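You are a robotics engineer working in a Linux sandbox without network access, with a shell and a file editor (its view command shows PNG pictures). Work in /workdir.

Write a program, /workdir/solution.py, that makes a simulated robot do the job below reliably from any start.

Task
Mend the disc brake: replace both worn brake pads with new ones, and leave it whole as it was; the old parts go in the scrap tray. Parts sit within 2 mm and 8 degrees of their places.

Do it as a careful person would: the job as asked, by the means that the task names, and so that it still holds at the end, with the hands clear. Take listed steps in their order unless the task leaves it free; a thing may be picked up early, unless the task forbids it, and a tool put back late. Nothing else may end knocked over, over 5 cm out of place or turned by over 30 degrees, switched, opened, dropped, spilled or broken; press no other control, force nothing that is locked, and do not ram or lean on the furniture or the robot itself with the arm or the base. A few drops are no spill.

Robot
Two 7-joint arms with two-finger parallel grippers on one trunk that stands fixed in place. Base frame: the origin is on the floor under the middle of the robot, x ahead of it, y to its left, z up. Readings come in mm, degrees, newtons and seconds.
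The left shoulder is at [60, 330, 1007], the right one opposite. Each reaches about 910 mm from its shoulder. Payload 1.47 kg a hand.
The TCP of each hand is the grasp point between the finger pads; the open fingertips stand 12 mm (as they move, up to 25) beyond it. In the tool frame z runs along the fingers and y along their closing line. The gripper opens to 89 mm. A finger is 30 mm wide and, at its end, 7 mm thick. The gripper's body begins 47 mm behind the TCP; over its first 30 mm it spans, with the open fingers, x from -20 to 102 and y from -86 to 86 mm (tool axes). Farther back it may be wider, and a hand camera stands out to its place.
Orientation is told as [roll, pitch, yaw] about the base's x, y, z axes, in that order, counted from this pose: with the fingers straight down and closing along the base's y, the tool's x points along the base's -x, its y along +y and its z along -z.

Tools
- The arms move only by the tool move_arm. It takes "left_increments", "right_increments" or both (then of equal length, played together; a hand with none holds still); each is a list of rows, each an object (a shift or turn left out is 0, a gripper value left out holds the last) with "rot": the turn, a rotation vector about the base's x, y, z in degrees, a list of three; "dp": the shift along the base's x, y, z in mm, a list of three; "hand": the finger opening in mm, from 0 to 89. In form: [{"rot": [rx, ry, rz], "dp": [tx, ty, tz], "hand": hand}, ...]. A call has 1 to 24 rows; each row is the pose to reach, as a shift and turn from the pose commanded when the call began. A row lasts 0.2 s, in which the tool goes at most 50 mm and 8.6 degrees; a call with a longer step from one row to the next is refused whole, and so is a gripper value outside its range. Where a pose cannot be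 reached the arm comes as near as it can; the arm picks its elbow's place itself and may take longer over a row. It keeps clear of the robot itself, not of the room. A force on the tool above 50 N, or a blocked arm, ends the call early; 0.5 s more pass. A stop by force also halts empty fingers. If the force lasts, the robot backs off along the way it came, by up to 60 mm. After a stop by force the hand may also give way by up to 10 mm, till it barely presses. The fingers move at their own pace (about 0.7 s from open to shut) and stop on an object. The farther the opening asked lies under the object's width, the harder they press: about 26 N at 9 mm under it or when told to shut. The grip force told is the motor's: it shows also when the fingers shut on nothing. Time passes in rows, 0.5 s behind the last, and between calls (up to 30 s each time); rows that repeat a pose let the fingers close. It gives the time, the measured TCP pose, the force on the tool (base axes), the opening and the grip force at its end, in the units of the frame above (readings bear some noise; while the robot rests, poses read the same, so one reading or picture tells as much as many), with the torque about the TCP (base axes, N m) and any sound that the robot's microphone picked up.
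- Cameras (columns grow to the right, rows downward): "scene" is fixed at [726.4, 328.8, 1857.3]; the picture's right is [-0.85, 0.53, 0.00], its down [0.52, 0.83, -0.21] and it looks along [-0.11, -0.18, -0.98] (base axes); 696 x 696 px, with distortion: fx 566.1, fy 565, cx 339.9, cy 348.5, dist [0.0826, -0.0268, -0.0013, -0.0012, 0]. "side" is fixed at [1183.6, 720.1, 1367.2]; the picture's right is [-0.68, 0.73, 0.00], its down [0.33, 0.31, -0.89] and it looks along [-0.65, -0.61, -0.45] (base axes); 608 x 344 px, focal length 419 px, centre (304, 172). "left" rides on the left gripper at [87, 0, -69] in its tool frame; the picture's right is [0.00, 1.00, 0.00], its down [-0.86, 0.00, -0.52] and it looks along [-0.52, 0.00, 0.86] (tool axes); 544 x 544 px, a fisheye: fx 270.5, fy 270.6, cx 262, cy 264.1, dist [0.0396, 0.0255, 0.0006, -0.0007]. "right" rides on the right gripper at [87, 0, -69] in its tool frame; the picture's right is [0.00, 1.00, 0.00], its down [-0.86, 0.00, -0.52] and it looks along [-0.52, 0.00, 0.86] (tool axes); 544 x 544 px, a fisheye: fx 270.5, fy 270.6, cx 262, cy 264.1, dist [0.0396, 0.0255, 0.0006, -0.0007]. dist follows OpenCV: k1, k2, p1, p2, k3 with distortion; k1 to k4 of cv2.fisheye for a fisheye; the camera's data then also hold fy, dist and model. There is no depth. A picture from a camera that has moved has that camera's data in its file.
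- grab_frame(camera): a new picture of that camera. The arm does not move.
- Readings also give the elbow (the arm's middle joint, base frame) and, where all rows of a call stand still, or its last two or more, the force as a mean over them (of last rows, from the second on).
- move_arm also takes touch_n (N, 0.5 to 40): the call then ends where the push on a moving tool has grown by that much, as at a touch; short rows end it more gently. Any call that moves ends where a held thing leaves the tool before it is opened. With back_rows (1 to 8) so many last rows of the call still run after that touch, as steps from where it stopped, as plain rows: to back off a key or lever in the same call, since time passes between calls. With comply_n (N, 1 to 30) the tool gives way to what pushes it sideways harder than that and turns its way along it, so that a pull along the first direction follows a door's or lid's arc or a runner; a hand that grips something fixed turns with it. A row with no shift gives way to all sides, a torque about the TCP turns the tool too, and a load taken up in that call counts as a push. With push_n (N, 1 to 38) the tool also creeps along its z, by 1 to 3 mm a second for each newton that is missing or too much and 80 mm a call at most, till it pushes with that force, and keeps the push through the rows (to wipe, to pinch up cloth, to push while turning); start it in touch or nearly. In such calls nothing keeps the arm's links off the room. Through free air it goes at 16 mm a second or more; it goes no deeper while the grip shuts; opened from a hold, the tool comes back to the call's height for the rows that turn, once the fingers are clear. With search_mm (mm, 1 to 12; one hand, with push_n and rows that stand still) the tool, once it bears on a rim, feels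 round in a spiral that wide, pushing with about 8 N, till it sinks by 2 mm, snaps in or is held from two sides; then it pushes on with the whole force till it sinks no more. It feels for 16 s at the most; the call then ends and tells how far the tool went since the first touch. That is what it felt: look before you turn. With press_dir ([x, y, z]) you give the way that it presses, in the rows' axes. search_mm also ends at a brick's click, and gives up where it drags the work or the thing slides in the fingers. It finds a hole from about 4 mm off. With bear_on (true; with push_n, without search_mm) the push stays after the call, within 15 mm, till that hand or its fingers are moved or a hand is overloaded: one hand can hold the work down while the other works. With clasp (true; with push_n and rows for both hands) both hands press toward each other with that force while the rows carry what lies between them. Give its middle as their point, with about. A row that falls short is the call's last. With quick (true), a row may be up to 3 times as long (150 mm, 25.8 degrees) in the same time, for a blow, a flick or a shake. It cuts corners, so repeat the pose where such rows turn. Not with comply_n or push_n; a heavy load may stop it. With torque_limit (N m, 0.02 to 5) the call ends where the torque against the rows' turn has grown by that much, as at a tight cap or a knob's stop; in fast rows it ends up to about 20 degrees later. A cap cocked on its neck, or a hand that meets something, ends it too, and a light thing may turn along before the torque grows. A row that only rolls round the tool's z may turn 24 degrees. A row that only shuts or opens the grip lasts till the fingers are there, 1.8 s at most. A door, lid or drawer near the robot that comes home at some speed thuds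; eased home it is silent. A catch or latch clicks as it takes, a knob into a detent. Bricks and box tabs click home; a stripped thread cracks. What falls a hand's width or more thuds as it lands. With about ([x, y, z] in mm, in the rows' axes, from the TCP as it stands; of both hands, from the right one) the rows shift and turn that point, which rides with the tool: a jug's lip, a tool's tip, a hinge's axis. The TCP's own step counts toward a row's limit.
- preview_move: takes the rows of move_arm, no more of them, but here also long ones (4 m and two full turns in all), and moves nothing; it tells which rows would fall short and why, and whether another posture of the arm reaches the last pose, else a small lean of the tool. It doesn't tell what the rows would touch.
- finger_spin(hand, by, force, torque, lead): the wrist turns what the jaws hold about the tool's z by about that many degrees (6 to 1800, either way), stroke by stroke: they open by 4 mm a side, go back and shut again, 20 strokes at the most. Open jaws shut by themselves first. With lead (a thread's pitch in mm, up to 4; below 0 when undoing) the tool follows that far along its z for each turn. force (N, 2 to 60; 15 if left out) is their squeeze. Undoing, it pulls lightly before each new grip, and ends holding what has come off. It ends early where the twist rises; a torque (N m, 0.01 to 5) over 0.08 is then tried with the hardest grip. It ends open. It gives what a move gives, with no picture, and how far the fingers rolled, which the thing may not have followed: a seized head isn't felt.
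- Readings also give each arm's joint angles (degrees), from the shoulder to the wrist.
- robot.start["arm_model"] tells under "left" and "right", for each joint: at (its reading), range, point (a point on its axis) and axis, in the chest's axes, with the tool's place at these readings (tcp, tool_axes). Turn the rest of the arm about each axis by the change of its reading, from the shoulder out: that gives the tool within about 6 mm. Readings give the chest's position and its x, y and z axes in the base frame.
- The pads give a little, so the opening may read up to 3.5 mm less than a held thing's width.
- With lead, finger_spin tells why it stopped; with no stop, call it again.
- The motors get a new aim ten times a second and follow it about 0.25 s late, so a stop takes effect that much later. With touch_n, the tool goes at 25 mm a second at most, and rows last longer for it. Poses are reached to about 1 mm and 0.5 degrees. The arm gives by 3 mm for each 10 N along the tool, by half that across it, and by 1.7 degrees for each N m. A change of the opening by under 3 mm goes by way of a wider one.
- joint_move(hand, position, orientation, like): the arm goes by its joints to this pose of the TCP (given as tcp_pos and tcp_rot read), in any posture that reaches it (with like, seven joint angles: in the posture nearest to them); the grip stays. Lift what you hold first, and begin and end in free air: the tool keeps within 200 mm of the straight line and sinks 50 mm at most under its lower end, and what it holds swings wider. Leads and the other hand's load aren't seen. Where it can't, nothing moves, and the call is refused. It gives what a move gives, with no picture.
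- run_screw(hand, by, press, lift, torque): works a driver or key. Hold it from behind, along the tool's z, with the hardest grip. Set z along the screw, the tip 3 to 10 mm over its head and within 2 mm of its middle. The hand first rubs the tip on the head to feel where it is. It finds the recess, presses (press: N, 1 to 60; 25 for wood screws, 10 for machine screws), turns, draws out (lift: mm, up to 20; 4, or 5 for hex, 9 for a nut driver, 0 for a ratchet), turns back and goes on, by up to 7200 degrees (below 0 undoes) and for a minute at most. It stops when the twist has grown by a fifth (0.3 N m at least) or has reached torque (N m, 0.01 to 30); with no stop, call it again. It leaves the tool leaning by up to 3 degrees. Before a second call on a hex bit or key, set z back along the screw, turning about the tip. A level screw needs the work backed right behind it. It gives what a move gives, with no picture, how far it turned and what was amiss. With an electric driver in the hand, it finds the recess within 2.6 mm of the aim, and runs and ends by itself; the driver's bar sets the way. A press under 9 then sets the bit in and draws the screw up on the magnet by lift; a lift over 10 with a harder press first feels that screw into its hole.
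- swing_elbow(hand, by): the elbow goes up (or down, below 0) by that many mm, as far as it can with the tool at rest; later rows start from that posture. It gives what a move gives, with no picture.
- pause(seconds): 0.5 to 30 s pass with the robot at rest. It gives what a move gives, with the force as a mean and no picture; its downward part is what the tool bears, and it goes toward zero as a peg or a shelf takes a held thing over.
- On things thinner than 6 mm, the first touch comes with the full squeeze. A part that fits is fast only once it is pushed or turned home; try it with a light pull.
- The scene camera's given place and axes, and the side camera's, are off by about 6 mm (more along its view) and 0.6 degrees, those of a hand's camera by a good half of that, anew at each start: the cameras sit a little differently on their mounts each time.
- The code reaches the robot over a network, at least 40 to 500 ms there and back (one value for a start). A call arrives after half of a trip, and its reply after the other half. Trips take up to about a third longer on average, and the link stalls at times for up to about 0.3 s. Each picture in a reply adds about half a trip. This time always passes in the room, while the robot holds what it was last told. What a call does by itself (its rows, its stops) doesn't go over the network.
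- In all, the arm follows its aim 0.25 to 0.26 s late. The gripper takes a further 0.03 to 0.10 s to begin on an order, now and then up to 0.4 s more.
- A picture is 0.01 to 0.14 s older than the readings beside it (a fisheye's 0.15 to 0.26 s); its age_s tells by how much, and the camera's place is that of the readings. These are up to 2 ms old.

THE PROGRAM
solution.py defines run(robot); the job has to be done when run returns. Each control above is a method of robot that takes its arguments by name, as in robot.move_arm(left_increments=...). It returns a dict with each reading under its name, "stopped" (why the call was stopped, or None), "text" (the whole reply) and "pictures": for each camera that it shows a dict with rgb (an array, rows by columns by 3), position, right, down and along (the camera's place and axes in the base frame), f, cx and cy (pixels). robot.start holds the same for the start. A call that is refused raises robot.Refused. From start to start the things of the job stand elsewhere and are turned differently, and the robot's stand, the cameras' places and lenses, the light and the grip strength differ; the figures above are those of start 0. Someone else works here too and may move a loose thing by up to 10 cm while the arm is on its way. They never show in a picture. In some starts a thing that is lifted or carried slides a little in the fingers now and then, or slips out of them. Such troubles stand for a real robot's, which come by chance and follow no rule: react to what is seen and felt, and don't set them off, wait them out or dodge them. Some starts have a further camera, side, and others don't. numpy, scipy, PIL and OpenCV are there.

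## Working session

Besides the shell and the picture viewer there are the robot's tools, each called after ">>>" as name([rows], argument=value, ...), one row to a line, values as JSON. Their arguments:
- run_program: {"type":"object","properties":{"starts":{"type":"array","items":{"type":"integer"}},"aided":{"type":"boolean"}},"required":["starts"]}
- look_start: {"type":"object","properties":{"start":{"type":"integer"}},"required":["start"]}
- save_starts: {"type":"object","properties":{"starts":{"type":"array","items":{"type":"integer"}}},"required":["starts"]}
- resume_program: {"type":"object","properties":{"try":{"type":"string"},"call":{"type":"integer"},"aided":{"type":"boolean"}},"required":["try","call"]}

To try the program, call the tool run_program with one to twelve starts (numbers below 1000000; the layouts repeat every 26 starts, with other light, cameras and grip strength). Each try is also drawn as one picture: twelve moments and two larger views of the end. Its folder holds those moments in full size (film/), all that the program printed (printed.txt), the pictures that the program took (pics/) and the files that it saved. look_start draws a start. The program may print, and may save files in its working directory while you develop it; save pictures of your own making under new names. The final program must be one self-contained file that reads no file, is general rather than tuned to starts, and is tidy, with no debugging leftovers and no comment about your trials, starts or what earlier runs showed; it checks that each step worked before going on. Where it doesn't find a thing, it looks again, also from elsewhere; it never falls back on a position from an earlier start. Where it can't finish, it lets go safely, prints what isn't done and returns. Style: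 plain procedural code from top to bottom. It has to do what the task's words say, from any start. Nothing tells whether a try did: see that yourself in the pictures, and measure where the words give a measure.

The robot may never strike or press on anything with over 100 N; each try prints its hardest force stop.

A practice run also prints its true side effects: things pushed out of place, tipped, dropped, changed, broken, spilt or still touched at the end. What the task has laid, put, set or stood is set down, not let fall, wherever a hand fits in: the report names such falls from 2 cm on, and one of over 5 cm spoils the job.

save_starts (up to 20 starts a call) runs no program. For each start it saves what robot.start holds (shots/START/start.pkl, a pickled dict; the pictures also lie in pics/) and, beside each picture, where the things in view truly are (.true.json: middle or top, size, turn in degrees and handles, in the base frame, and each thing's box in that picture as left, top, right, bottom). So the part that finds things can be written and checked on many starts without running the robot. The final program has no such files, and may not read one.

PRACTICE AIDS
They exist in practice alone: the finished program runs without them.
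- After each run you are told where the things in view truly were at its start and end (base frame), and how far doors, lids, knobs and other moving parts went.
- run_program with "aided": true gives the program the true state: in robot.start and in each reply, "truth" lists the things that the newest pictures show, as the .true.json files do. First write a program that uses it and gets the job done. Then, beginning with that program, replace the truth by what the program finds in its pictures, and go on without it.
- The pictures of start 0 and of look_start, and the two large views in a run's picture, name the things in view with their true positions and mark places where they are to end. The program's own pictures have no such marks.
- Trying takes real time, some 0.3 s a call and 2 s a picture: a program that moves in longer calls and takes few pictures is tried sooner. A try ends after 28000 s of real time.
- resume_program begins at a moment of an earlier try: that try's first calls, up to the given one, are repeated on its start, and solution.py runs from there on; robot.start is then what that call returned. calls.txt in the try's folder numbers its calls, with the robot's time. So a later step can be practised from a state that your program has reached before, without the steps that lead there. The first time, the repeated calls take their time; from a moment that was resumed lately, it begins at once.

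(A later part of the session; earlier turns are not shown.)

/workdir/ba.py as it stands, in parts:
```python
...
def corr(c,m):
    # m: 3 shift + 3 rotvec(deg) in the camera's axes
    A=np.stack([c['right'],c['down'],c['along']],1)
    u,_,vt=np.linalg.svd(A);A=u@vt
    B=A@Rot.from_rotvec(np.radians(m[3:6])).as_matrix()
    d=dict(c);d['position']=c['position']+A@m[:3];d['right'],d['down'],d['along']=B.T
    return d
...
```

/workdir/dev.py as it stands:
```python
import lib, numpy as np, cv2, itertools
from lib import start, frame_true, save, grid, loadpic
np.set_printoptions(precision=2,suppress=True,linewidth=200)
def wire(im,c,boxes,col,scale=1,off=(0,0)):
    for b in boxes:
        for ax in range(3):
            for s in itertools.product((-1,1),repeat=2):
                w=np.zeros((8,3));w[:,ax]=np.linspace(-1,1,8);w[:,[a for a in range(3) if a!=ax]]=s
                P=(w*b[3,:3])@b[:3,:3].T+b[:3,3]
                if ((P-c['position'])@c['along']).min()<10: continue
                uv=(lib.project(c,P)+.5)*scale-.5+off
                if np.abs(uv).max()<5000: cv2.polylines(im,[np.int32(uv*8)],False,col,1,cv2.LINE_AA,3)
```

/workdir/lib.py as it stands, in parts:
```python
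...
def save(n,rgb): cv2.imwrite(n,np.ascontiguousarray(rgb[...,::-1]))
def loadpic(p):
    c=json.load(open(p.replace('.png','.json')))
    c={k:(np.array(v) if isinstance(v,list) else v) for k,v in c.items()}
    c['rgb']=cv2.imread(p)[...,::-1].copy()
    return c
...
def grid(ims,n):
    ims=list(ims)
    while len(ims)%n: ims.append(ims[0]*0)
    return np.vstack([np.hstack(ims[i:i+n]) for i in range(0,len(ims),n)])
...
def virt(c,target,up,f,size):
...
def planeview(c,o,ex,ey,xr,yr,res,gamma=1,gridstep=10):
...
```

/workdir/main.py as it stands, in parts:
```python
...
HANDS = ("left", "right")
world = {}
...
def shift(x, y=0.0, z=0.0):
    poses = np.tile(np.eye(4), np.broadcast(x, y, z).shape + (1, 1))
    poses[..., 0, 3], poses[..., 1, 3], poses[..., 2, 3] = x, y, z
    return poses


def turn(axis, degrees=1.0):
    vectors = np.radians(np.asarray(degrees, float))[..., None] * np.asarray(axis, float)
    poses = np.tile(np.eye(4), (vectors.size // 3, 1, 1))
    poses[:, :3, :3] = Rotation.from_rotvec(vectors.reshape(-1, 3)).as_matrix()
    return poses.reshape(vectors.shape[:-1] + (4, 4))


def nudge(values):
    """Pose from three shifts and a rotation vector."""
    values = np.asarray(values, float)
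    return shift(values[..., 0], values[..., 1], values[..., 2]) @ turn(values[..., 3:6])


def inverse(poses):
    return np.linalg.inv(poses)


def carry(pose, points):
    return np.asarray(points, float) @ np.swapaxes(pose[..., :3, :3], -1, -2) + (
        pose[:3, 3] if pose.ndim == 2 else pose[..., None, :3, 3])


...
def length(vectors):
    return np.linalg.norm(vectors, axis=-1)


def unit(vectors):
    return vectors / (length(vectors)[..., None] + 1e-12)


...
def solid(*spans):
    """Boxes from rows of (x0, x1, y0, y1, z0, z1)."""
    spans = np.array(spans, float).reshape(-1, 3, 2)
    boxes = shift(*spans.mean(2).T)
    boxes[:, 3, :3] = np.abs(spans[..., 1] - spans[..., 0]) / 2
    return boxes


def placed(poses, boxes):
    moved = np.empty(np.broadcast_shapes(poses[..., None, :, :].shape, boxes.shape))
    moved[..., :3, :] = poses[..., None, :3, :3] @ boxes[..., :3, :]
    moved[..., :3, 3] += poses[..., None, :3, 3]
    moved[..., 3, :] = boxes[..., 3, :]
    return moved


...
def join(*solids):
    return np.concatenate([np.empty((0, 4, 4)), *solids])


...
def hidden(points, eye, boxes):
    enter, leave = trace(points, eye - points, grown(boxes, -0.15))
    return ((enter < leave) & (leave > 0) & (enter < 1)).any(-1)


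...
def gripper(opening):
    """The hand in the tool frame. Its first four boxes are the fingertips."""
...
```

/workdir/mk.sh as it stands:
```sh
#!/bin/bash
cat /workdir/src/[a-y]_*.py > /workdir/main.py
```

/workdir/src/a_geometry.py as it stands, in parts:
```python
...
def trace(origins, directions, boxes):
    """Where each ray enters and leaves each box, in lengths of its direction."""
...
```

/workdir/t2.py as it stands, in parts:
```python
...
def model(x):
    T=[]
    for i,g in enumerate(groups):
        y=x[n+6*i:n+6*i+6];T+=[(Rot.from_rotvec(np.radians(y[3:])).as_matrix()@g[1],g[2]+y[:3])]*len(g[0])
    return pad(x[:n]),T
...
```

View /workdir/v/a.png

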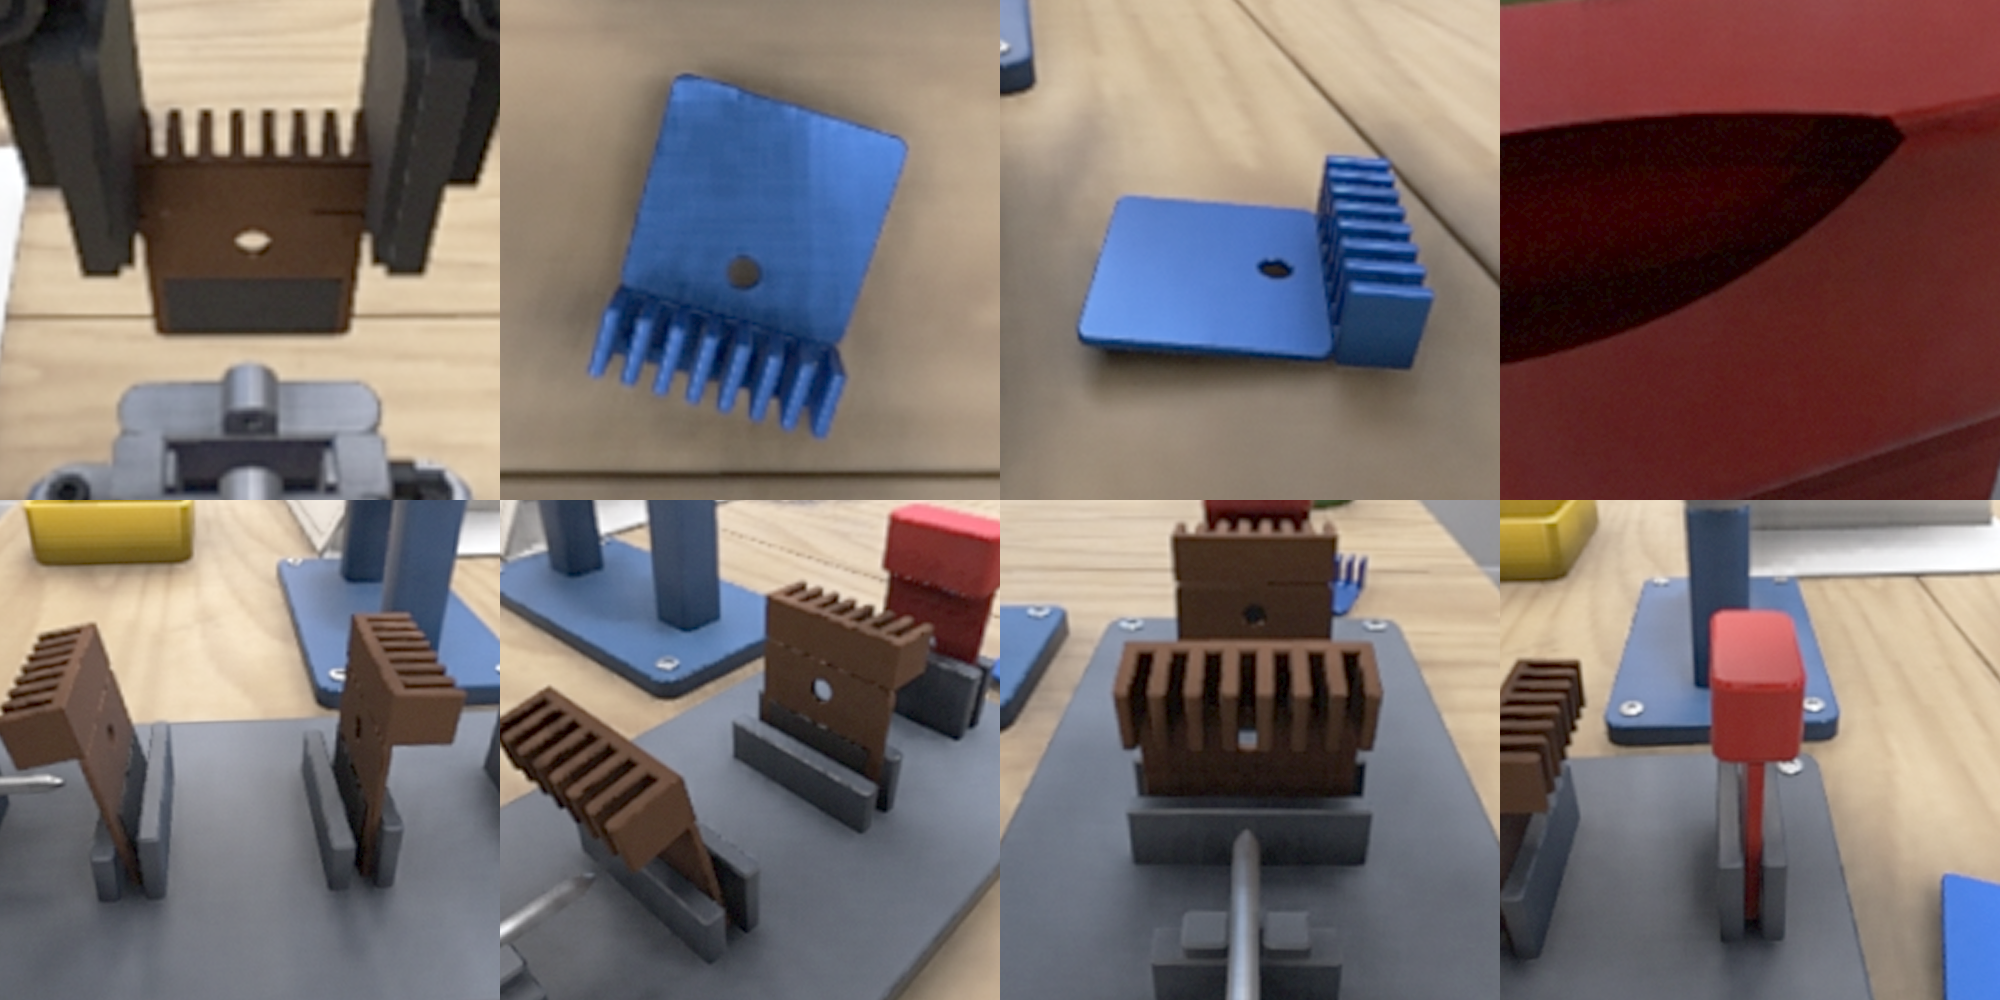

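```bash
cd /workdir; cat > src/e_pictures.py <<'E'

# ---------------------------------------------------------------- pictures

def make_view(camera, picture):
    view = dict(picture, camera=camera, given=shift(*picture["position"]))
    axes = np.stack([picture["right"], picture["down"], picture["along"]], 1)
    view["given"][:3, :3] = Rotation.from_matrix(axes).as_matrix()
    view["focal"] = np.array([picture["f"], picture.get("fy", picture["f"])])
    view["centre"] = np.array([picture["cx"], picture["cy"]])
    view["tone"] = 16 * np.sqrt(picture["rgb"].astype(np.float32))
    view["log"] = np.log(cv2.GaussianBlur(picture["rgb"].astype(np.float32), (0, 0), 0.7) + 8)
    view["hand"] = join()
    if camera in HANDS:
        view["tool"] = tool_pose(camera)
        view["hand"] = placed(view["tool"], gripper(opening_of(camera))[:HAND_IN_VIEW])
    return view


def eye_pose(view, mount=None):
    if view["camera"] not in HANDS:
        return view["given"]
    return view["given"] @ nudge(world[view["camera"]]["mount"] if mount is None else mount)


def fisheye_radius(view, angle):
    return angle * np.polyval([*view["dist"][::-1], 1], angle ** 2)


def project(view, points, mount=None):
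    """Pixels of points; those outside the lens's field land far off the picture."""
    local = carry(inverse(eye_pose(view, mount)), points)
    radius = length(local[..., :2])[..., None] + 1e-9
    angle = np.arctan2(radius, local[..., 2:])
    if view.get("model") == "fisheye":
        flat = local[..., :2] / radius * fisheye_radius(view, angle)
    else:
        k1, k2, p1, p2, k3 = view.get("dist", np.zeros(5))
        flat = local[..., :2] / radius * np.tan(np.minimum(angle, 1.05))
        square = (flat ** 2).sum(-1, keepdims=True)
        flat = flat * (np.polyval([k3, k2, k1, 1], square) + 2 * (flat @ [p2, p1])[..., None]) + square * [p2, p1]
        flat = np.where(angle < 1.05, flat, 99.0)
    return flat * view["focal"] + view["centre"]


def rays(view, pixels):
    flat = (np.asarray(pixels, float) - view["centre"]) / view["focal"]
    if view.get("model") == "fisheye":
        table = np.linspace(0, 1.5, 1500)
        angle = np.interp(length(flat), fisheye_radius(view, table), table)[:, None]
        local = np.hstack([unit(flat) * np.sin(angle), np.cos(angle)])
    else:
        flat = cv2.undistortPoints(flat[:, None], np.eye(3), np.array(view.get("dist", np.zeros(5))))[:, 0]
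        local = unit(np.hstack([flat, np.ones((len(flat), 1))]))
    return local @ eye_pose(view)[:3, :3].T


def on_level(view, pixels, height):
    """Where the pixels' rays meet a level plane."""
    eye, directions = eye_pose(view)[:3, 3], rays(view, pixels)
    return eye + directions * (height - eye[2]) / np.minimum(directions[:, 2:], -1e-3)


def inside(view, pixels, border=4):
    return ((pixels > border) & (pixels < np.array(view["rgb"].shape[1::-1]) - 1 - border)).all(-1)


def sample(image, pixels, how=cv2.INTER_LINEAR):
    count = pixels.size // 2
    table = np.resize(pixels.astype(np.float32), (count // 256 + 1, 256, 2)) if count else np.zeros((1, 1, 2), np.float32)
    values = cv2.remap(image, table, None, how, borderMode=cv2.BORDER_REPLICATE)
    return values.reshape((-1,) + image.shape[2:])[:count].reshape(pixels.shape[:-1] + image.shape[2:])


def box_points(boxes, index, where):
    chosen = boxes[index]
    return (chosen[:, :3, :3] @ (where * chosen[:, 3, :3])[..., None])[..., 0] + chosen[:, :3, 3]


def outer_edges(boxes):
    """Spots along the solid's outer edges: their box, their place in it (-1 to 1) and the edge's axis."""
    index, where, axes = [], [], []
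    for k, axis, corner in itertools.product(range(len(boxes)), range(3), itertools.product((-1, 1), repeat=2)):
        count = int(np.clip(boxes[k, 3, axis] * 1.3, 1, 14))
        for along in ((np.arange(count) + 0.5) / count - 0.5) * 1.6:
            index.append(k)
            where.append(np.insert(np.array(corner, float), axis, along))
            axes.append(axis)
    index, where, axes = np.array(index), np.array(where), np.array(axes)
    outer = np.ones(len(index), bool)
    for side in (1, 2):
        step = 0.3 * (np.eye(3)[(axes + side) % 3] - np.eye(3)[(axes - side) % 3])
        beside = box_points(boxes, index, where * (1 + step / boxes[index, 3, :3]))
        local = np.einsum("nmc,mca->nma", beside[:, None] - boxes[:, :3, 3], boxes[:, :3, :3])
        outer &= ~(np.abs(local) < boxes[:, 3, :3]).all(2).any(1)
    return index[outer], where[outer], axes[outer]


def find_edges(view, points, directions, reach):
    """For each spot the picture's edge across it within reach pixels: its pixel, its normal, and whether it is there."""
    pixels = project(view, points)
    tangents = unit(project(view, points + 0.2 * directions) - pixels)
    normals = tangents[:, ::-1] * [-1, 1]
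    offsets = np.arange(-reach - 1, reach + 1.01, 0.25)
    lines = pixels[:, None] + normals[:, None] * offsets[:, None]
    profile = sum(sample(view["tone"], lines + side * tangents[:, None], cv2.INTER_CUBIC) for side in (-1, 0, 1)) / 3
    slope, offsets = length(profile[:, 4:] - profile[:, :-4]), offsets[2:-2]
    best = (slope * np.exp(-0.5 * (offsets / reach) ** 2)).argmax(1)
    peak = slope[np.arange(len(best)), best]
    weights = np.maximum(slope - 0.6 * peak[:, None], 0) * (np.abs(offsets - offsets[best, None]) < 1.3)
    offset = (weights @ offsets) / (weights.sum(1) + 1e-9)
    return pixels + normals * offset[:, None], normals, (peak > 7) & (best > 0) & (best < len(offsets) - 1)


def fit_edges(views, model, values, stiffness, others, reaches=(4, 3, 2, 1.5, 1.5)):
    """Adjust values till the edges of the boxes model(values) lie on those in the pictures.

    Returns the values and the share of the edges in view that were met.
    """
    first = values = np.array(values, float)
    index, where, axes = outer_edges(model(values))
    for reach in reaches:
        boxes, matches, in_view = model(values), [], 0
        points = box_points(boxes, index, where)
        for view in views:
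            shown = inside(view, project(view, points))
            shown &= ~hidden(points, eye_pose(view)[:3, 3], join(boxes, others, view["hand"]))
            pixels, normals, found = find_edges(view, points[shown], boxes[index, :3, axes][shown], reach)
            matches.append((view, np.nonzero(shown)[0][found], pixels[found], normals[found]))
            in_view += shown.sum()

        def misses(trial):
            spots = box_points(model(trial), index, where)
            return np.concatenate([((project(view, spots[chosen]) - pixels) * normals).sum(1)
                                   for view, chosen, pixels, normals in matches] + [stiffness * (trial - first)])

        result = least_squares(misses, values, loss="cauchy", f_scale=reach / 4, max_nfev=12)
        values = result.x
    return values, (np.abs(result.fun[:-len(values)]) < 0.6).sum() / max(in_view, 40)

E
./mk.sh
cat >> dev.py <<'E'
import main as M
def oldview(path,tool=None,opening=89):
    c=loadpic(path); cam=c.get('camera') or path.split('_')[-1][:-4]
    g=M.shift(*c['position']); g[:3,:3]=M.Rotation.from_matrix(np.stack([c['right'],c['down'],c['along']],1)).as_matrix()
    t=g@M.inverse(CAM)
    M.tool_pose=lambda h:t; M.opening_of=lambda h:opening
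    return M.make_view(cam,c)
CAM=M.shift(87.,0,-69); CAM[:3,:3]=M.Rotation.from_matrix(np.array([[0,1,0],[-0.856,0,-0.517],[-0.517,0,0.856]]).T).as_matrix()
def asdict(v):
    e=M.eye_pose(v); c=dict(v); c['position']=e[:3,3]; c['right'],c['down'],c['along']=e[:3,:3].T; return c
def closeup(v,target,mm=70,size=480,boxes=(),others=None,gamma=0.6,wires=(),text=None):
    c=asdict(v); target=np.array(target,float); d=np.linalg.norm(c['position']-target)
    w=lib.virt(c,target,-c['down'],size*d/mm,(size,size)); im=(255*(w['rgb']/255.)**gamma).astype(np.uint8)
    for b in boxes:
        i,wh,ax=M.outer_edges(b); P=M.box_points(b,i,wh)
        P=P[~M.hidden(P,c['position'],M.join(b,v['hand'],M.join() if others is None else others))]
        for u in lib.project(w,P) if len(P) else []:
            if abs(u).max()<5000: cv2.circle(im,(int(u[0]*8),int(u[1]*8)),int(8*size/400),(255,255,0),-1,cv2.LINE_AA,3)
    for b in wires: wire(im,w,b,(0,255,0))
    if text: cv2.putText(im,text,(3,16),0,0.5,(255,255,255),1,cv2.LINE_AA)
    return im
E
cat > t3.py <<'E'
from dev import *
from main import *
M.HAND_IN_VIEW=8
world['right']=dict(mount=np.load('m006.npy'))
L=lambda n,r='009',w=89: oldview(f'runs/{r}_start6/pics/{n:03d}_right.png',opening=w)
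B=shift(550,9.3,820.)
d=dict(w=15.5,t=1.7,hz=32,W=17,hf=0.0,hb=2.3,fd=11.4,ft=1.8,lw=13.7,l0=0.7,l1=18,lt=1.0,ln=2.2,H=42)
def pad(x,new=False):
    globals().update(zip(d,x))
    b=[[0,t,-w,w,0,hz],[hf,hb,-W,W,hz,H],[-(ln if new else lt),0,-lw,lw,l0,l1]]
    for c in np.linspace(-W+ft/2,W-ft/2,8): b.append([hb,fd,c-ft/2,c+ft/2,hz,H])
    return solid(*b)
rack=placed(B@shift(0,-125.),solid((-90,-86,-19.5,19.5,8,19.3),(-81.2,-77.2,-19.5,19.5,8,23.4),(-46,-42,-19.5,19.5,8,19.3),(-37.2,-33.2,-19.5,19.5,8,23.4),(-1,10.5,-17.6,17.6,8,27),(-3,12,-14,14,46,60),(-300,300,-300,300,-10,0)))
cal=placed(B,solid((6.5,19,-27.5,27.5,66,88),(-19,-6.5,-27.5,27.5,66,88),(-7,7,17,27,66,88),(-7,7,-27,-17,66,88),(6.5,18,-5.7,5.7,88,101),(-18,-6.5,-5.7,5.7,88,101)))
E=lambda *a: turn(Z,a[0])@turn(Y,a[1])
groups=[([L(129,w=34)],B@shift(5.1,0,125.),False),
 ([L(178),L(182),L(196),L(187)],B@shift(-39.5,-125,8)@E(0,8),False),
 ([L(178),L(182),L(196),L(187)],B@shift(-83.5,-125,8)@E(180,8),False),
 ([L(200),L(205)],B@shift(62,-146,0.)@E(74+90,0)@shift(-21,0,3.)@E(0,95)@E(180,0),True)]
n=len(d);x0=np.array(list(d.values()))
ims=[]
for v,T,new in groups:
    for k in v[:2]: ims.append(closeup(k,carry(T,[0,0,24]),65,400,[placed(T,pad(x0,new))],join(rack,cal)))
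save('v/a.png',grid(ims,4))
E
python3 t3.py
```

```text
(no output)
```

View /workdir/v/a.png

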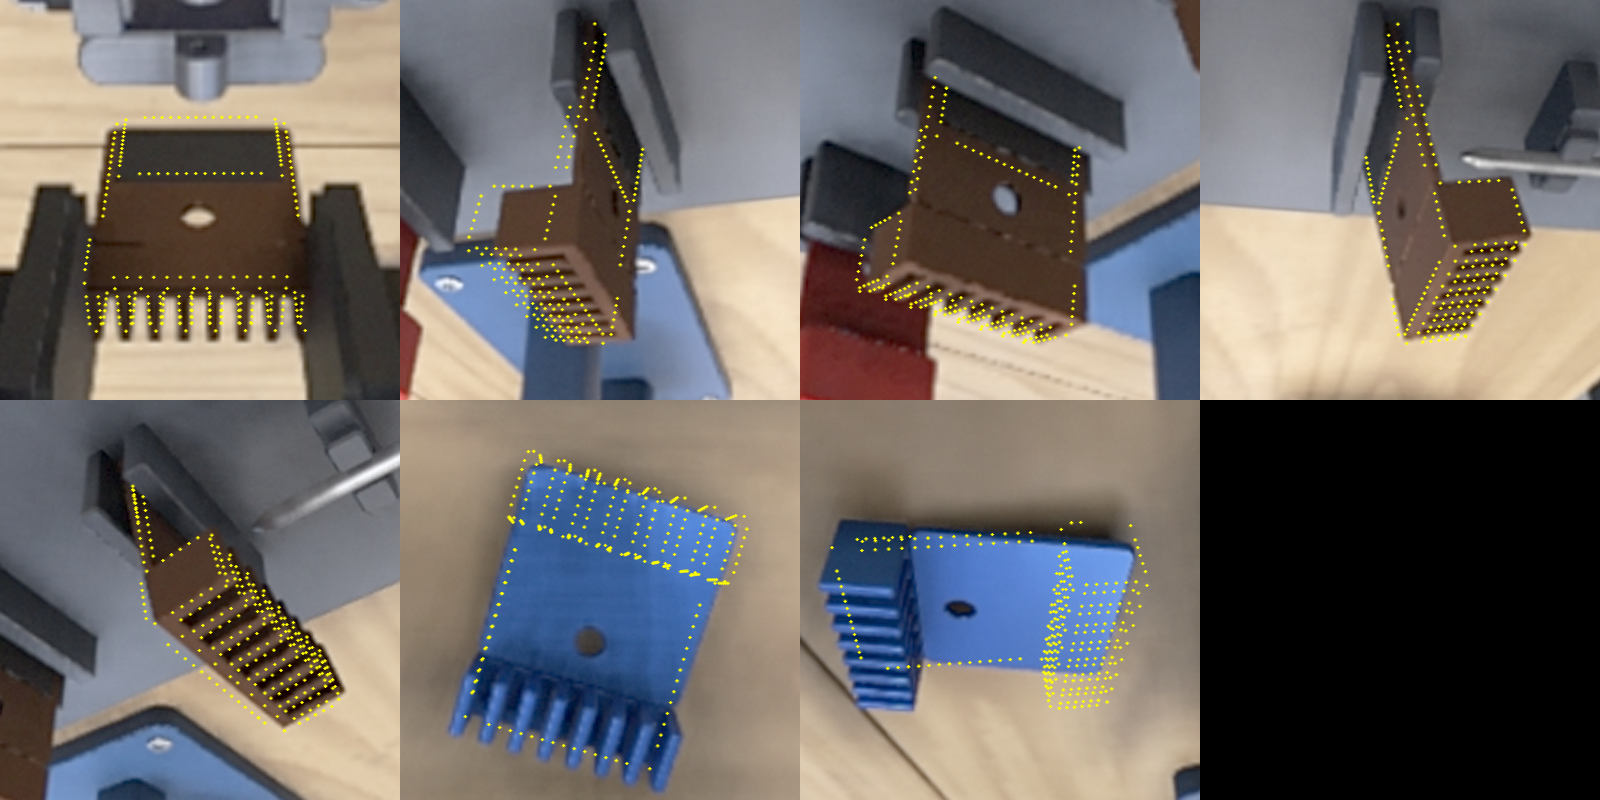

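```bash
cd /workdir; python3 - <<'E'
s=open('t3.py').read()
s=s[:s.index('groups=')]+'''
v0=L(129,w=34);far=shift(0,0,-3000.);v0['given']=far@v0['given'];v0['hand']=placed(far,v0['hand'])
groups=[([v0],far@B@shift(3.6,0,126.),False),
 ([L(178),L(182),L(196),L(187)],B@shift(-39.5,-125,8)@E(0,2),False),
 ([],B@shift(-83.5,-125,8)@E(180,11),False),
 ([L(200),L(205)],B@shift(62,-146,0.)@E(74-90,0)@shift(-21,0,3.)@E(0,95)@E(180,0),True)]
n=len(d);x0=np.array(list(d.values()))
V=[v for g in groups for v in g[0]]
def model(x):
    return join(*[placed(g[1]@nudge(x[n+6*i:n+6*i+6]),pad(x[:n],g[2])) for i,g in enumerate(groups)])
oth=join(rack[:-1],cal)
x=np.r_[x0,np.zeros(24)]
st=np.r_[np.full(n,50.),np.full(24,.05)];st[n+1]=.05;st[n+3]=st[n+5]=3
x,q=fit_edges(V,model,x,st,oth,(6,5,4,3,2));print(q)
st[:n]=1;st[4]=50;st[n-1]=20;st[3]=20
x,q=fit_edges(V,model,x,st,oth,(2.5,2,1.5,1.5));print(q)
print({k:round(float(v),2) for k,v in zip(d,x)});print(x[n:].reshape(-1,6))
ims=[]
for i,(v,T,new) in enumerate(groups):
    T=T@nudge(x[n+6*i:n+6*i+6]); print(carry(inverse(B),T[:3,3]))
    for k in (v or groups[1][0])[:2]: ims.append(closeup(k,carry(T,[0,0,24]),60,480,[placed(T,pad(x[:n],new))],oth))
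save('v/a.png',grid(ims,4))
'''
open('t3.py','w').write(s)
E
time python3 t3.py
```

```text
0.57022076092062
0.5607229894394801
{'w': 17.0, 't': 0.02, 'hz': 31.79, 'W': 16.91, 'hf': -0.55, 'hb': 1.83, 'fd': 10.86, 'ft': 2.05, 'lw': 16.8, 'l0': -0.0, 'l1': 16.42, 'lt': 1.18, 'ln': -0.04, 'H': 41.55}
[[ 4.54 -0.38 -0.76 -0.11 -0.49 -0.11]
 [ 0.36 -0.74  0.08 -0.33 -0.2  -0.41]
 [-1.39 -0.03 -0.01  0.25  1.03  0.1 ]
 [ 1.81 -0.26 -0.32  0.02 -1.23  0.33]]
[    8.14    -0.38 -2874.76]
[ -39.13 -125.74    8.07]
[ -82.13 -124.97    8.25]
[  41.73 -139.91    4.83]
real	0m5.154s
user	0m9.120s
sys	0m0.203s
```

View /workdir/v/a.png

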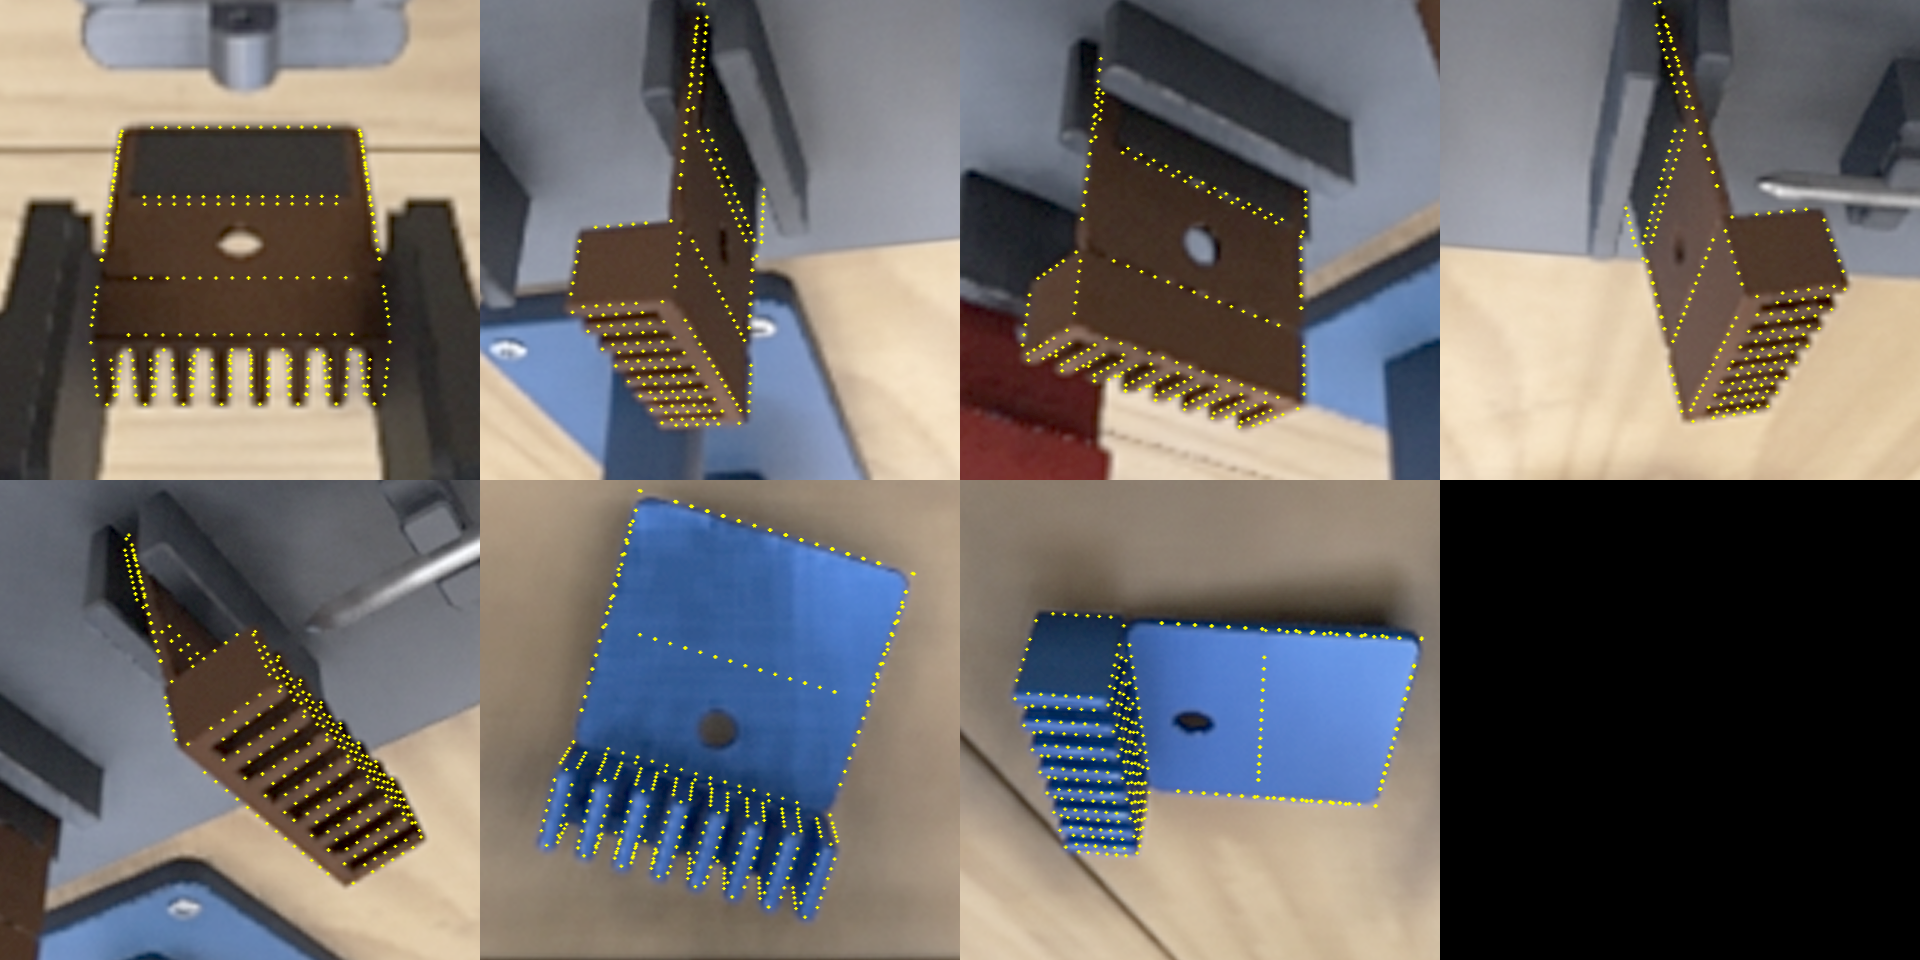

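```bash
cd /workdir; sed -n 20,40p runs/009_start6/printed.txt | cut -c1-220; cat > t4.py <<'E'
from ba import *
m=np.load('m006.npy')
L=lambda n,r='009': corr(loadpic(f'runs/{r}_start6/pics/{n:03d}_right.png'),m)
O=np.array([550,9.3,0])
ims=[planeview(L(n),O+[0,-125-17,820],[1,0,0],[0,0,1],(x0,x0+36),(2,56),14,0.6,2) for n,x0 in ((178,-102),(178,-54),(191,-12))]
ims+=[planeview(L(116),O+[0,-17,860],[1,0,0],[0,0,1],(-14,22),(22,76),14,0.6,2)]
save('v/a.png',grid(ims,4))
E
python3 t4.py
```

```text
view [0, 0, 910] -90 0
right jmove [ 560.     9.3 1030. ] err [0.  0.4 0.4] [-0.1  0.1 -0.1] [32.3, 26.9, 2.8, 70.5, -1.3, 82.7, -145.0] [  34.01   26.68    0.21   70.9    -0.09   82.41 -145.79] None 2.5999999999999943
right goto [560.    9.3 946. ] err [-1.9  0.5 -1. ] [-0.1  0.  -0.1] [31.6, 27.1, 3.5, 84.2, -1.8, 68.8, -144.5] F [-0.1, 0.1, 0.3] T [-0.02, 0.02, -0.03] w 45.9 0.0 150.1
right goto [560.    9.3 946. ] err [-1.9  0.6 -0.7] [-0.1  0.  -0.1] [31.6, 27.1, 3.6, 84.2, -1.8, 68.8, -144.5] F [0.3, 1.0, 0.3] T [0.02, 0.02, 0.0] w 33.9 27.4 151.9
right goto [560.    9.3 991. ] err [ 0.3  0.2 -0.4] [-0.1  0.  -0.1] [31.3, 26.6, 4.0, 77.5, -1.9, 76.0, -144.6] F [-0.4, 0.9, 0.1] T [0.04, 0.0, -0.03] w 33.9 28.0 154.8
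right goto [ 560.     9.3 1001. ] err [0.3 0.1 0.3] [-0.1  0.  -0.1] [31.2, 26.5, 4.1, 75.9, -2.0, 77.7, -144.6] F [0.1, -0.8, 0.4] T [-0.02, 0.03, -0.01] w 33.9 27.6 156.1
right goto [ 514.  -115.7 1000. ] err [ 1.3 -4.   1.2] [-0.1  0.  -0.1] [23.0, 5.0, 1.9, 105.3, -0.3, 69.8, -154.9] F [0.1, 0.3, -0.3] T [-0.01, -0.01, 0.0] w 33.9 27.7 158.0
right goto [ 514.  -115.7  905. ] err [0.1 0.3 0.3] [-0.1  0.  -0.1] [22.8, 9.9, 2.6, 115.3, -0.7, 54.8, -154.1] F [-0.8, -0.5, 0.1] T [0.0, -0.02, 0.02] w 33.9 28.2 159.5
right goto [ 514.  -115.7  896.5] err [-0.3 -0.2 -0.1] [-0.1  0.  -0.1] [22.8, 10.5, 2.6, 116.1, -0.7, 53.5, -154.1] F [-0.6, -0.6, -0.1] T [0.01, 0.02, -0.02] w 33.9 28.0 161.6
DOWN [ -36.2 -125.1  896.6] [-0.5, -0.3, -0.1]
stopped stopped in row 6 (right hand): the force on the tool changed by as much as was asked; the commanded pose now lies on the row's line, as far along as the tool got
right goto [ 520.  -115.7  896.5] err [-4.6  1.1 -0.1] [-0.1  0.1 -0.1] [22.8, 10.9, 2.7, 115.6, -0.7, 53.7, -154.1] F [-1.1, 1.2, -0.2] T [0.0, 0.09, 0.04] w 33.9 28.3 164.7
   TXT stopped in row 6 (right hand): the force on the tool changed by as much as was asked; the commanded pose now lies on the row's line, as far along as the tool got
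right goto [ 515.4 -114.6  896.4] err [0. 0. 0.] [0. 0. 0.] [22.8, 10.9, 2.7, 115.6, -0.7, 53.7, -154.1] F [-1.2, 0.6, -0.5] T [-0.01, 0.04, 0.01] w 33.9 27.9 166.2
stopped stopped in row 12 (right hand): the force on the tool changed by as much as was asked; the commanded pose now lies on the row's line, as far along as the tool got
right goto [ 515.4 -114.6  878. ] err [-0.3 -1.1  5.5] [-0.  -0.1  0. ] [22.6, 11.8, 2.8, 116.8, -0.8, 51.5, -154.1] F [-0.6, 0.4, 0.0] T [0.01, 0.01, 0.02] w 33.9 27.2 169.3
   TXT stopped in row 12 (right hand): the force on the tool changed by as much as was asked; the commanded pose now lies on the row's line, as far along as the tool got
DOWN [ -34.9 -125.   883.5] [-0.8, 0.4, -0.2]
right goto [ 515.1 -115.7  883.5] err [0. 0. 0.] [0. 0. 0.] [22.6, 11.8, 2.8, 116.8, -0.8, 51.5, -154.1] F [-0.5, 0.6, 0.1] T [-0.01, 0.0, 0.01] w 46.0 0.0 172.2
right goto [ 515.1 -115.7  913.5] err [0.9 0.7 0.1] [0. 0. 0.] [22.4, 9.6, 3.0, 114.2, -0.7, 56.2, -154.1] F [0.0, -0.7, -2.0] T [-0.01, -0.01, -0.01] w 46.0 0.1 173.4
right goto [ 515.1 -115.7 1013.5] err [ 0.7  0.8 -0.1] [0. 0. 0.] [21.9, 5.2, 3.6, 103.1, -0.4, 71.8, -154.3] F [-0.4, -0.4, -0.6] T [-0.01, -0.02, -0.01] w 46.0 0.1 175.4
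```

View /workdir/v/a.png

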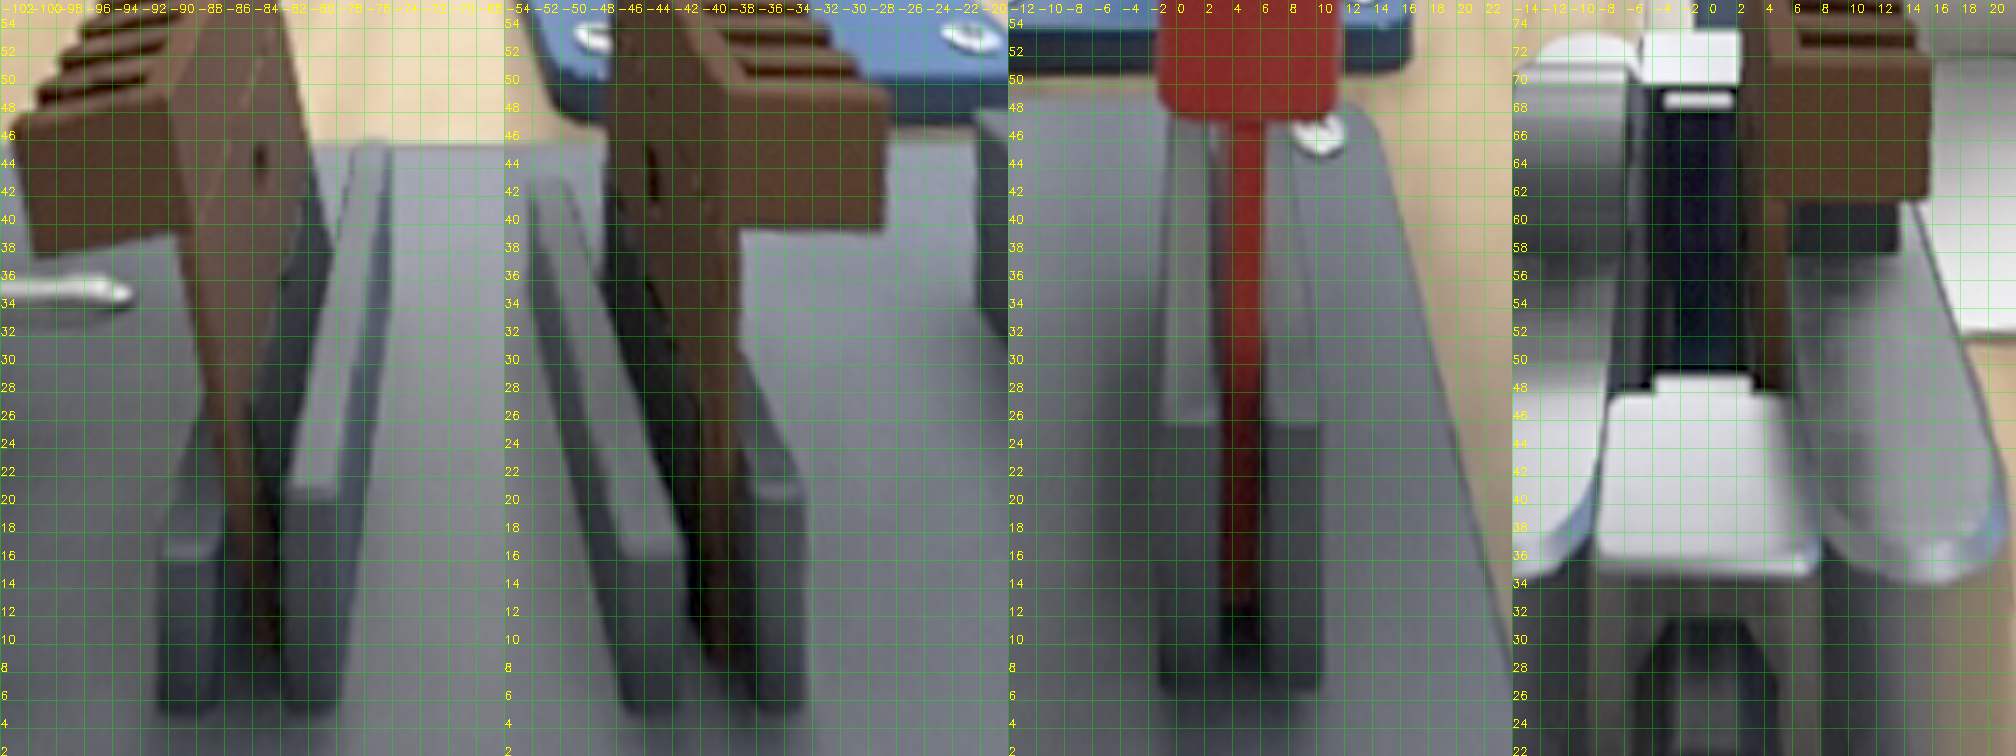

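```bash
cd /workdir; python3 - <<'E'
s=open('src/e_pictures.py').read()
s=s.replace('''def find_edges(view, points, directions, reach):
    """For each spot the picture's edge across it within reach pixels: its pixel, its normal, and whether it is there."""
    pixels = project(view, points)
    tangents = unit(project(view, points + 0.2 * directions) - pixels)
    normals = tangents[:, ::-1] * [-1, 1]
''','''def covers(view, pixels, boxes):
    enter, leave = trace(eye_pose(view)[:3, 3], rays(view, pixels), boxes)
    return ((enter < leave) & (leave > 0)).any(1)


def outline(view, boxes, points, directions, others):
    """Which of the edge spots lie in sight on the solid's outline, with their pixels and normals."""
    pixels = project(view, points)
    normals = unit(project(view, points + 0.2 * directions) - pixels)[:, ::-1] * [-1, 1]
    shown = inside(view, pixels) & ~hidden(points, eye_pose(view)[:3, 3], join(boxes, others, view["hand"]))
    shown &= covers(view, pixels + 0.3 * normals, boxes) != covers(view, pixels - 0.3 * normals, boxes)
    return np.nonzero(shown)[0], pixels[shown], normals[shown]


def find_edges(view, pixels, normals, reach):
    """The picture's edge within reach of each pixel along its normal, and whether there is one."""
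    tangents = normals[:, ::-1] * [-1, 1]
''')
s=s.replace("offset[:, None], normals, (peak","offset[:, None], (peak")
s=s.replace('''            shown = inside(view, project(view, points))
            shown &= ~hidden(points, eye_pose(view)[:3, 3], join(boxes, others, view["hand"]))
            pixels, normals, found = find_edges(view, points[shown], boxes[index, :3, axes][shown], reach)
            matches.append((view, np.nonzero(shown)[0][found], pixels[found], normals[found]))
            in_view += shown.sum()
''','''            shown, pixels, normals = outline(view, boxes, points, boxes[index, :3, axes], others)
            pixels, found = find_edges(view, pixels, normals, reach)
            matches.append((view, shown[found], pixels[found], normals[found]))
            in_view += len(shown)
''')
open('src/e_pictures.py','w').write(s)
s=open('dev.py').read()
s=s.replace("P=P[~M.hidden(P,c['position'],M.join(b,v['hand'],M.join() if others is None else others))]","P=P[M.outline(v,b,P,b[i,:3,ax],M.join() if others is None else others)[0]]")
open('dev.py','w').write(s)
s=open('t3.py').read()
s=s[:s.index('x=np.r_[x0')]+'''
for gam in (0.5,1,2.2):
  for v in V: v['tone']=(255*(v['rgb']/255.)**gam).astype(np.float32)
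  x=np.r_[x0,np.zeros(24)];x[n]=3
  st=np.r_[np.full(n,500.),np.full(24,.05)];st[n+3]=st[n+5]=3
  x,q=fit_edges(V,model,x,st,oth,(6,5,4,3,2,1.5,1.5));print(gam,q,x[n:].reshape(-1,6))
  st[:n]=1;st[4]=50;st[1]=50;st[8:13]=20
  x,q=fit_edges(V,model,x,st,oth,(2,1.5,1.5));print(q)
  print({k:round(float(v),2) for k,v in zip(d,x)});print(x[n:].reshape(-1,6))
ims=[]
for i,(v,T,new) in enumerate(groups):
    T=T@nudge(x[n+6*i:n+6*i+6]); print(carry(inverse(B),T[:3,3]))
    for k in (v or groups[1][0])[:2]: ims.append(closeup(k,carry(T,[0,0,24]),60,400,[placed(T,pad(x[:n],new))],oth))
save('v/a.png',grid(ims,4))
'''
s=s.replace("w=15.5,t=1.7,hz=32,W=17,hf=0.0,hb=2.3,fd=11.4,ft=1.8,lw=13.7,l0=0.7,l1=18,lt=1.0,ln=2.2","w=17,t=1.6,hz=32,W=17,hf=0.0,hb=2.3,fd=11.5,ft=2,lw=15,l0=0.7,l1=17.5,lt=1.0,ln=2.4")
open('t3.py','w').write(s)
E
./mk.sh; time python3 t3.py
```

```text
0.5 0.5901898734177216 [[ 4.36 -0.35 -1.54 -0.03 -0.39 -0.06]
 [ 0.23 -1.15 -0.33 -0.95 -0.59 -0.26]
 [-1.31 -0.01 -0.76  0.14  0.11  0.17]
 [ 2.51 -0.24  0.07 -0.1  -4.54 -1.54]]
0.6743562231759657
{'w': 16.82, 't': 1.6, 'hz': 31.67, 'W': 16.88, 'hf': -0.0, 'hb': 2.13, 'fd': 11.44, 'ft': 1.85, 'lw': 13.4, 'l0': 0.7, 'l1': 17.5, 'lt': 1.0, 'ln': 0.59, 'H': 41.29}
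[[ 3.36 -0.34 -0.08 -0.04  0.16 -0.12]
 [ 0.09 -0.85  0.33 -0.52 -0.27 -0.1 ]
 [-1.52 -0.02  0.1   0.14  0.51  0.15]
 [ 1.38 -0.2  -0.   -0.16 -2.22 -1.18]]
1 0.5952254641909814 [[ 3.61 -0.35 -0.79 -0.01 -0.2  -0.04]
 [ 0.19 -0.94 -0.3  -0.65 -0.61 -0.14]
 [-1.16 -0.04 -0.62  0.1  -0.08  0.23]
 [ 2.78 -0.1   0.18  0.15 -4.72 -1.71]]
0.6879957694341619
{'w': 16.79, 't': 1.6, 'hz': 31.42, 'W': 16.89, 'hf': -0.0, 'hb': 2.1, 'fd': 11.62, 'ft': 1.91, 'lw': 15.0, 'l0': 0.7, 'l1': 17.5, 'lt': 0.57, 'ln': 0.88, 'H': 41.17}
[[ 2.23 -0.34  0.54 -0.03  1.39 -0.09]
 [ 0.02 -0.64  0.49 -0.25 -0.34 -0.16]
 [-1.61 -0.04  0.26  0.11  0.57  0.12]
 [ 1.72 -0.22  0.09 -0.2  -2.69 -1.02]]
2.2 0.41013333333333335 [[ 2.69 -0.3  -0.11  0.03  0.59 -0.02]
 [ 0.22 -0.51 -0.38 -0.08 -0.79  0.25]
 [-1.26 -0.11 -0.42  0.14  0.13  0.29]
 [ 2.33 -0.72  0.24 -0.74 -3.73 -2.24]]
0.48651564185544766
{'w': 16.78, 't': 1.6, 'hz': 31.14, 'W': 16.9, 'hf': -0.0, 'hb': 2.35, 'fd': 11.84, 'ft': 2.15, 'lw': 15.0, 'l0': 0.7, 'l1': 17.5, 'lt': 0.49, 'ln': 0.07, 'H': 40.97}
[[ 1.13 -0.29  1.49  0.06  1.96 -0.06]
 [ 0.21 -0.44  0.6   0.12 -1.07  0.5 ]
 [-1.62 -0.37  0.53 -0.23  0.53 -0.05]
 [ 1.57  0.05  0.2   0.07 -2.05 -0.48]]
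[    4.73    -0.29 -2872.51]
[ -39.26 -125.44    8.59]
[ -82.01 -124.63    8.83]
[  42.12 -140.36    4.55]
real	0m11.213s
user	0m21.414s
sys	0m0.087s
```

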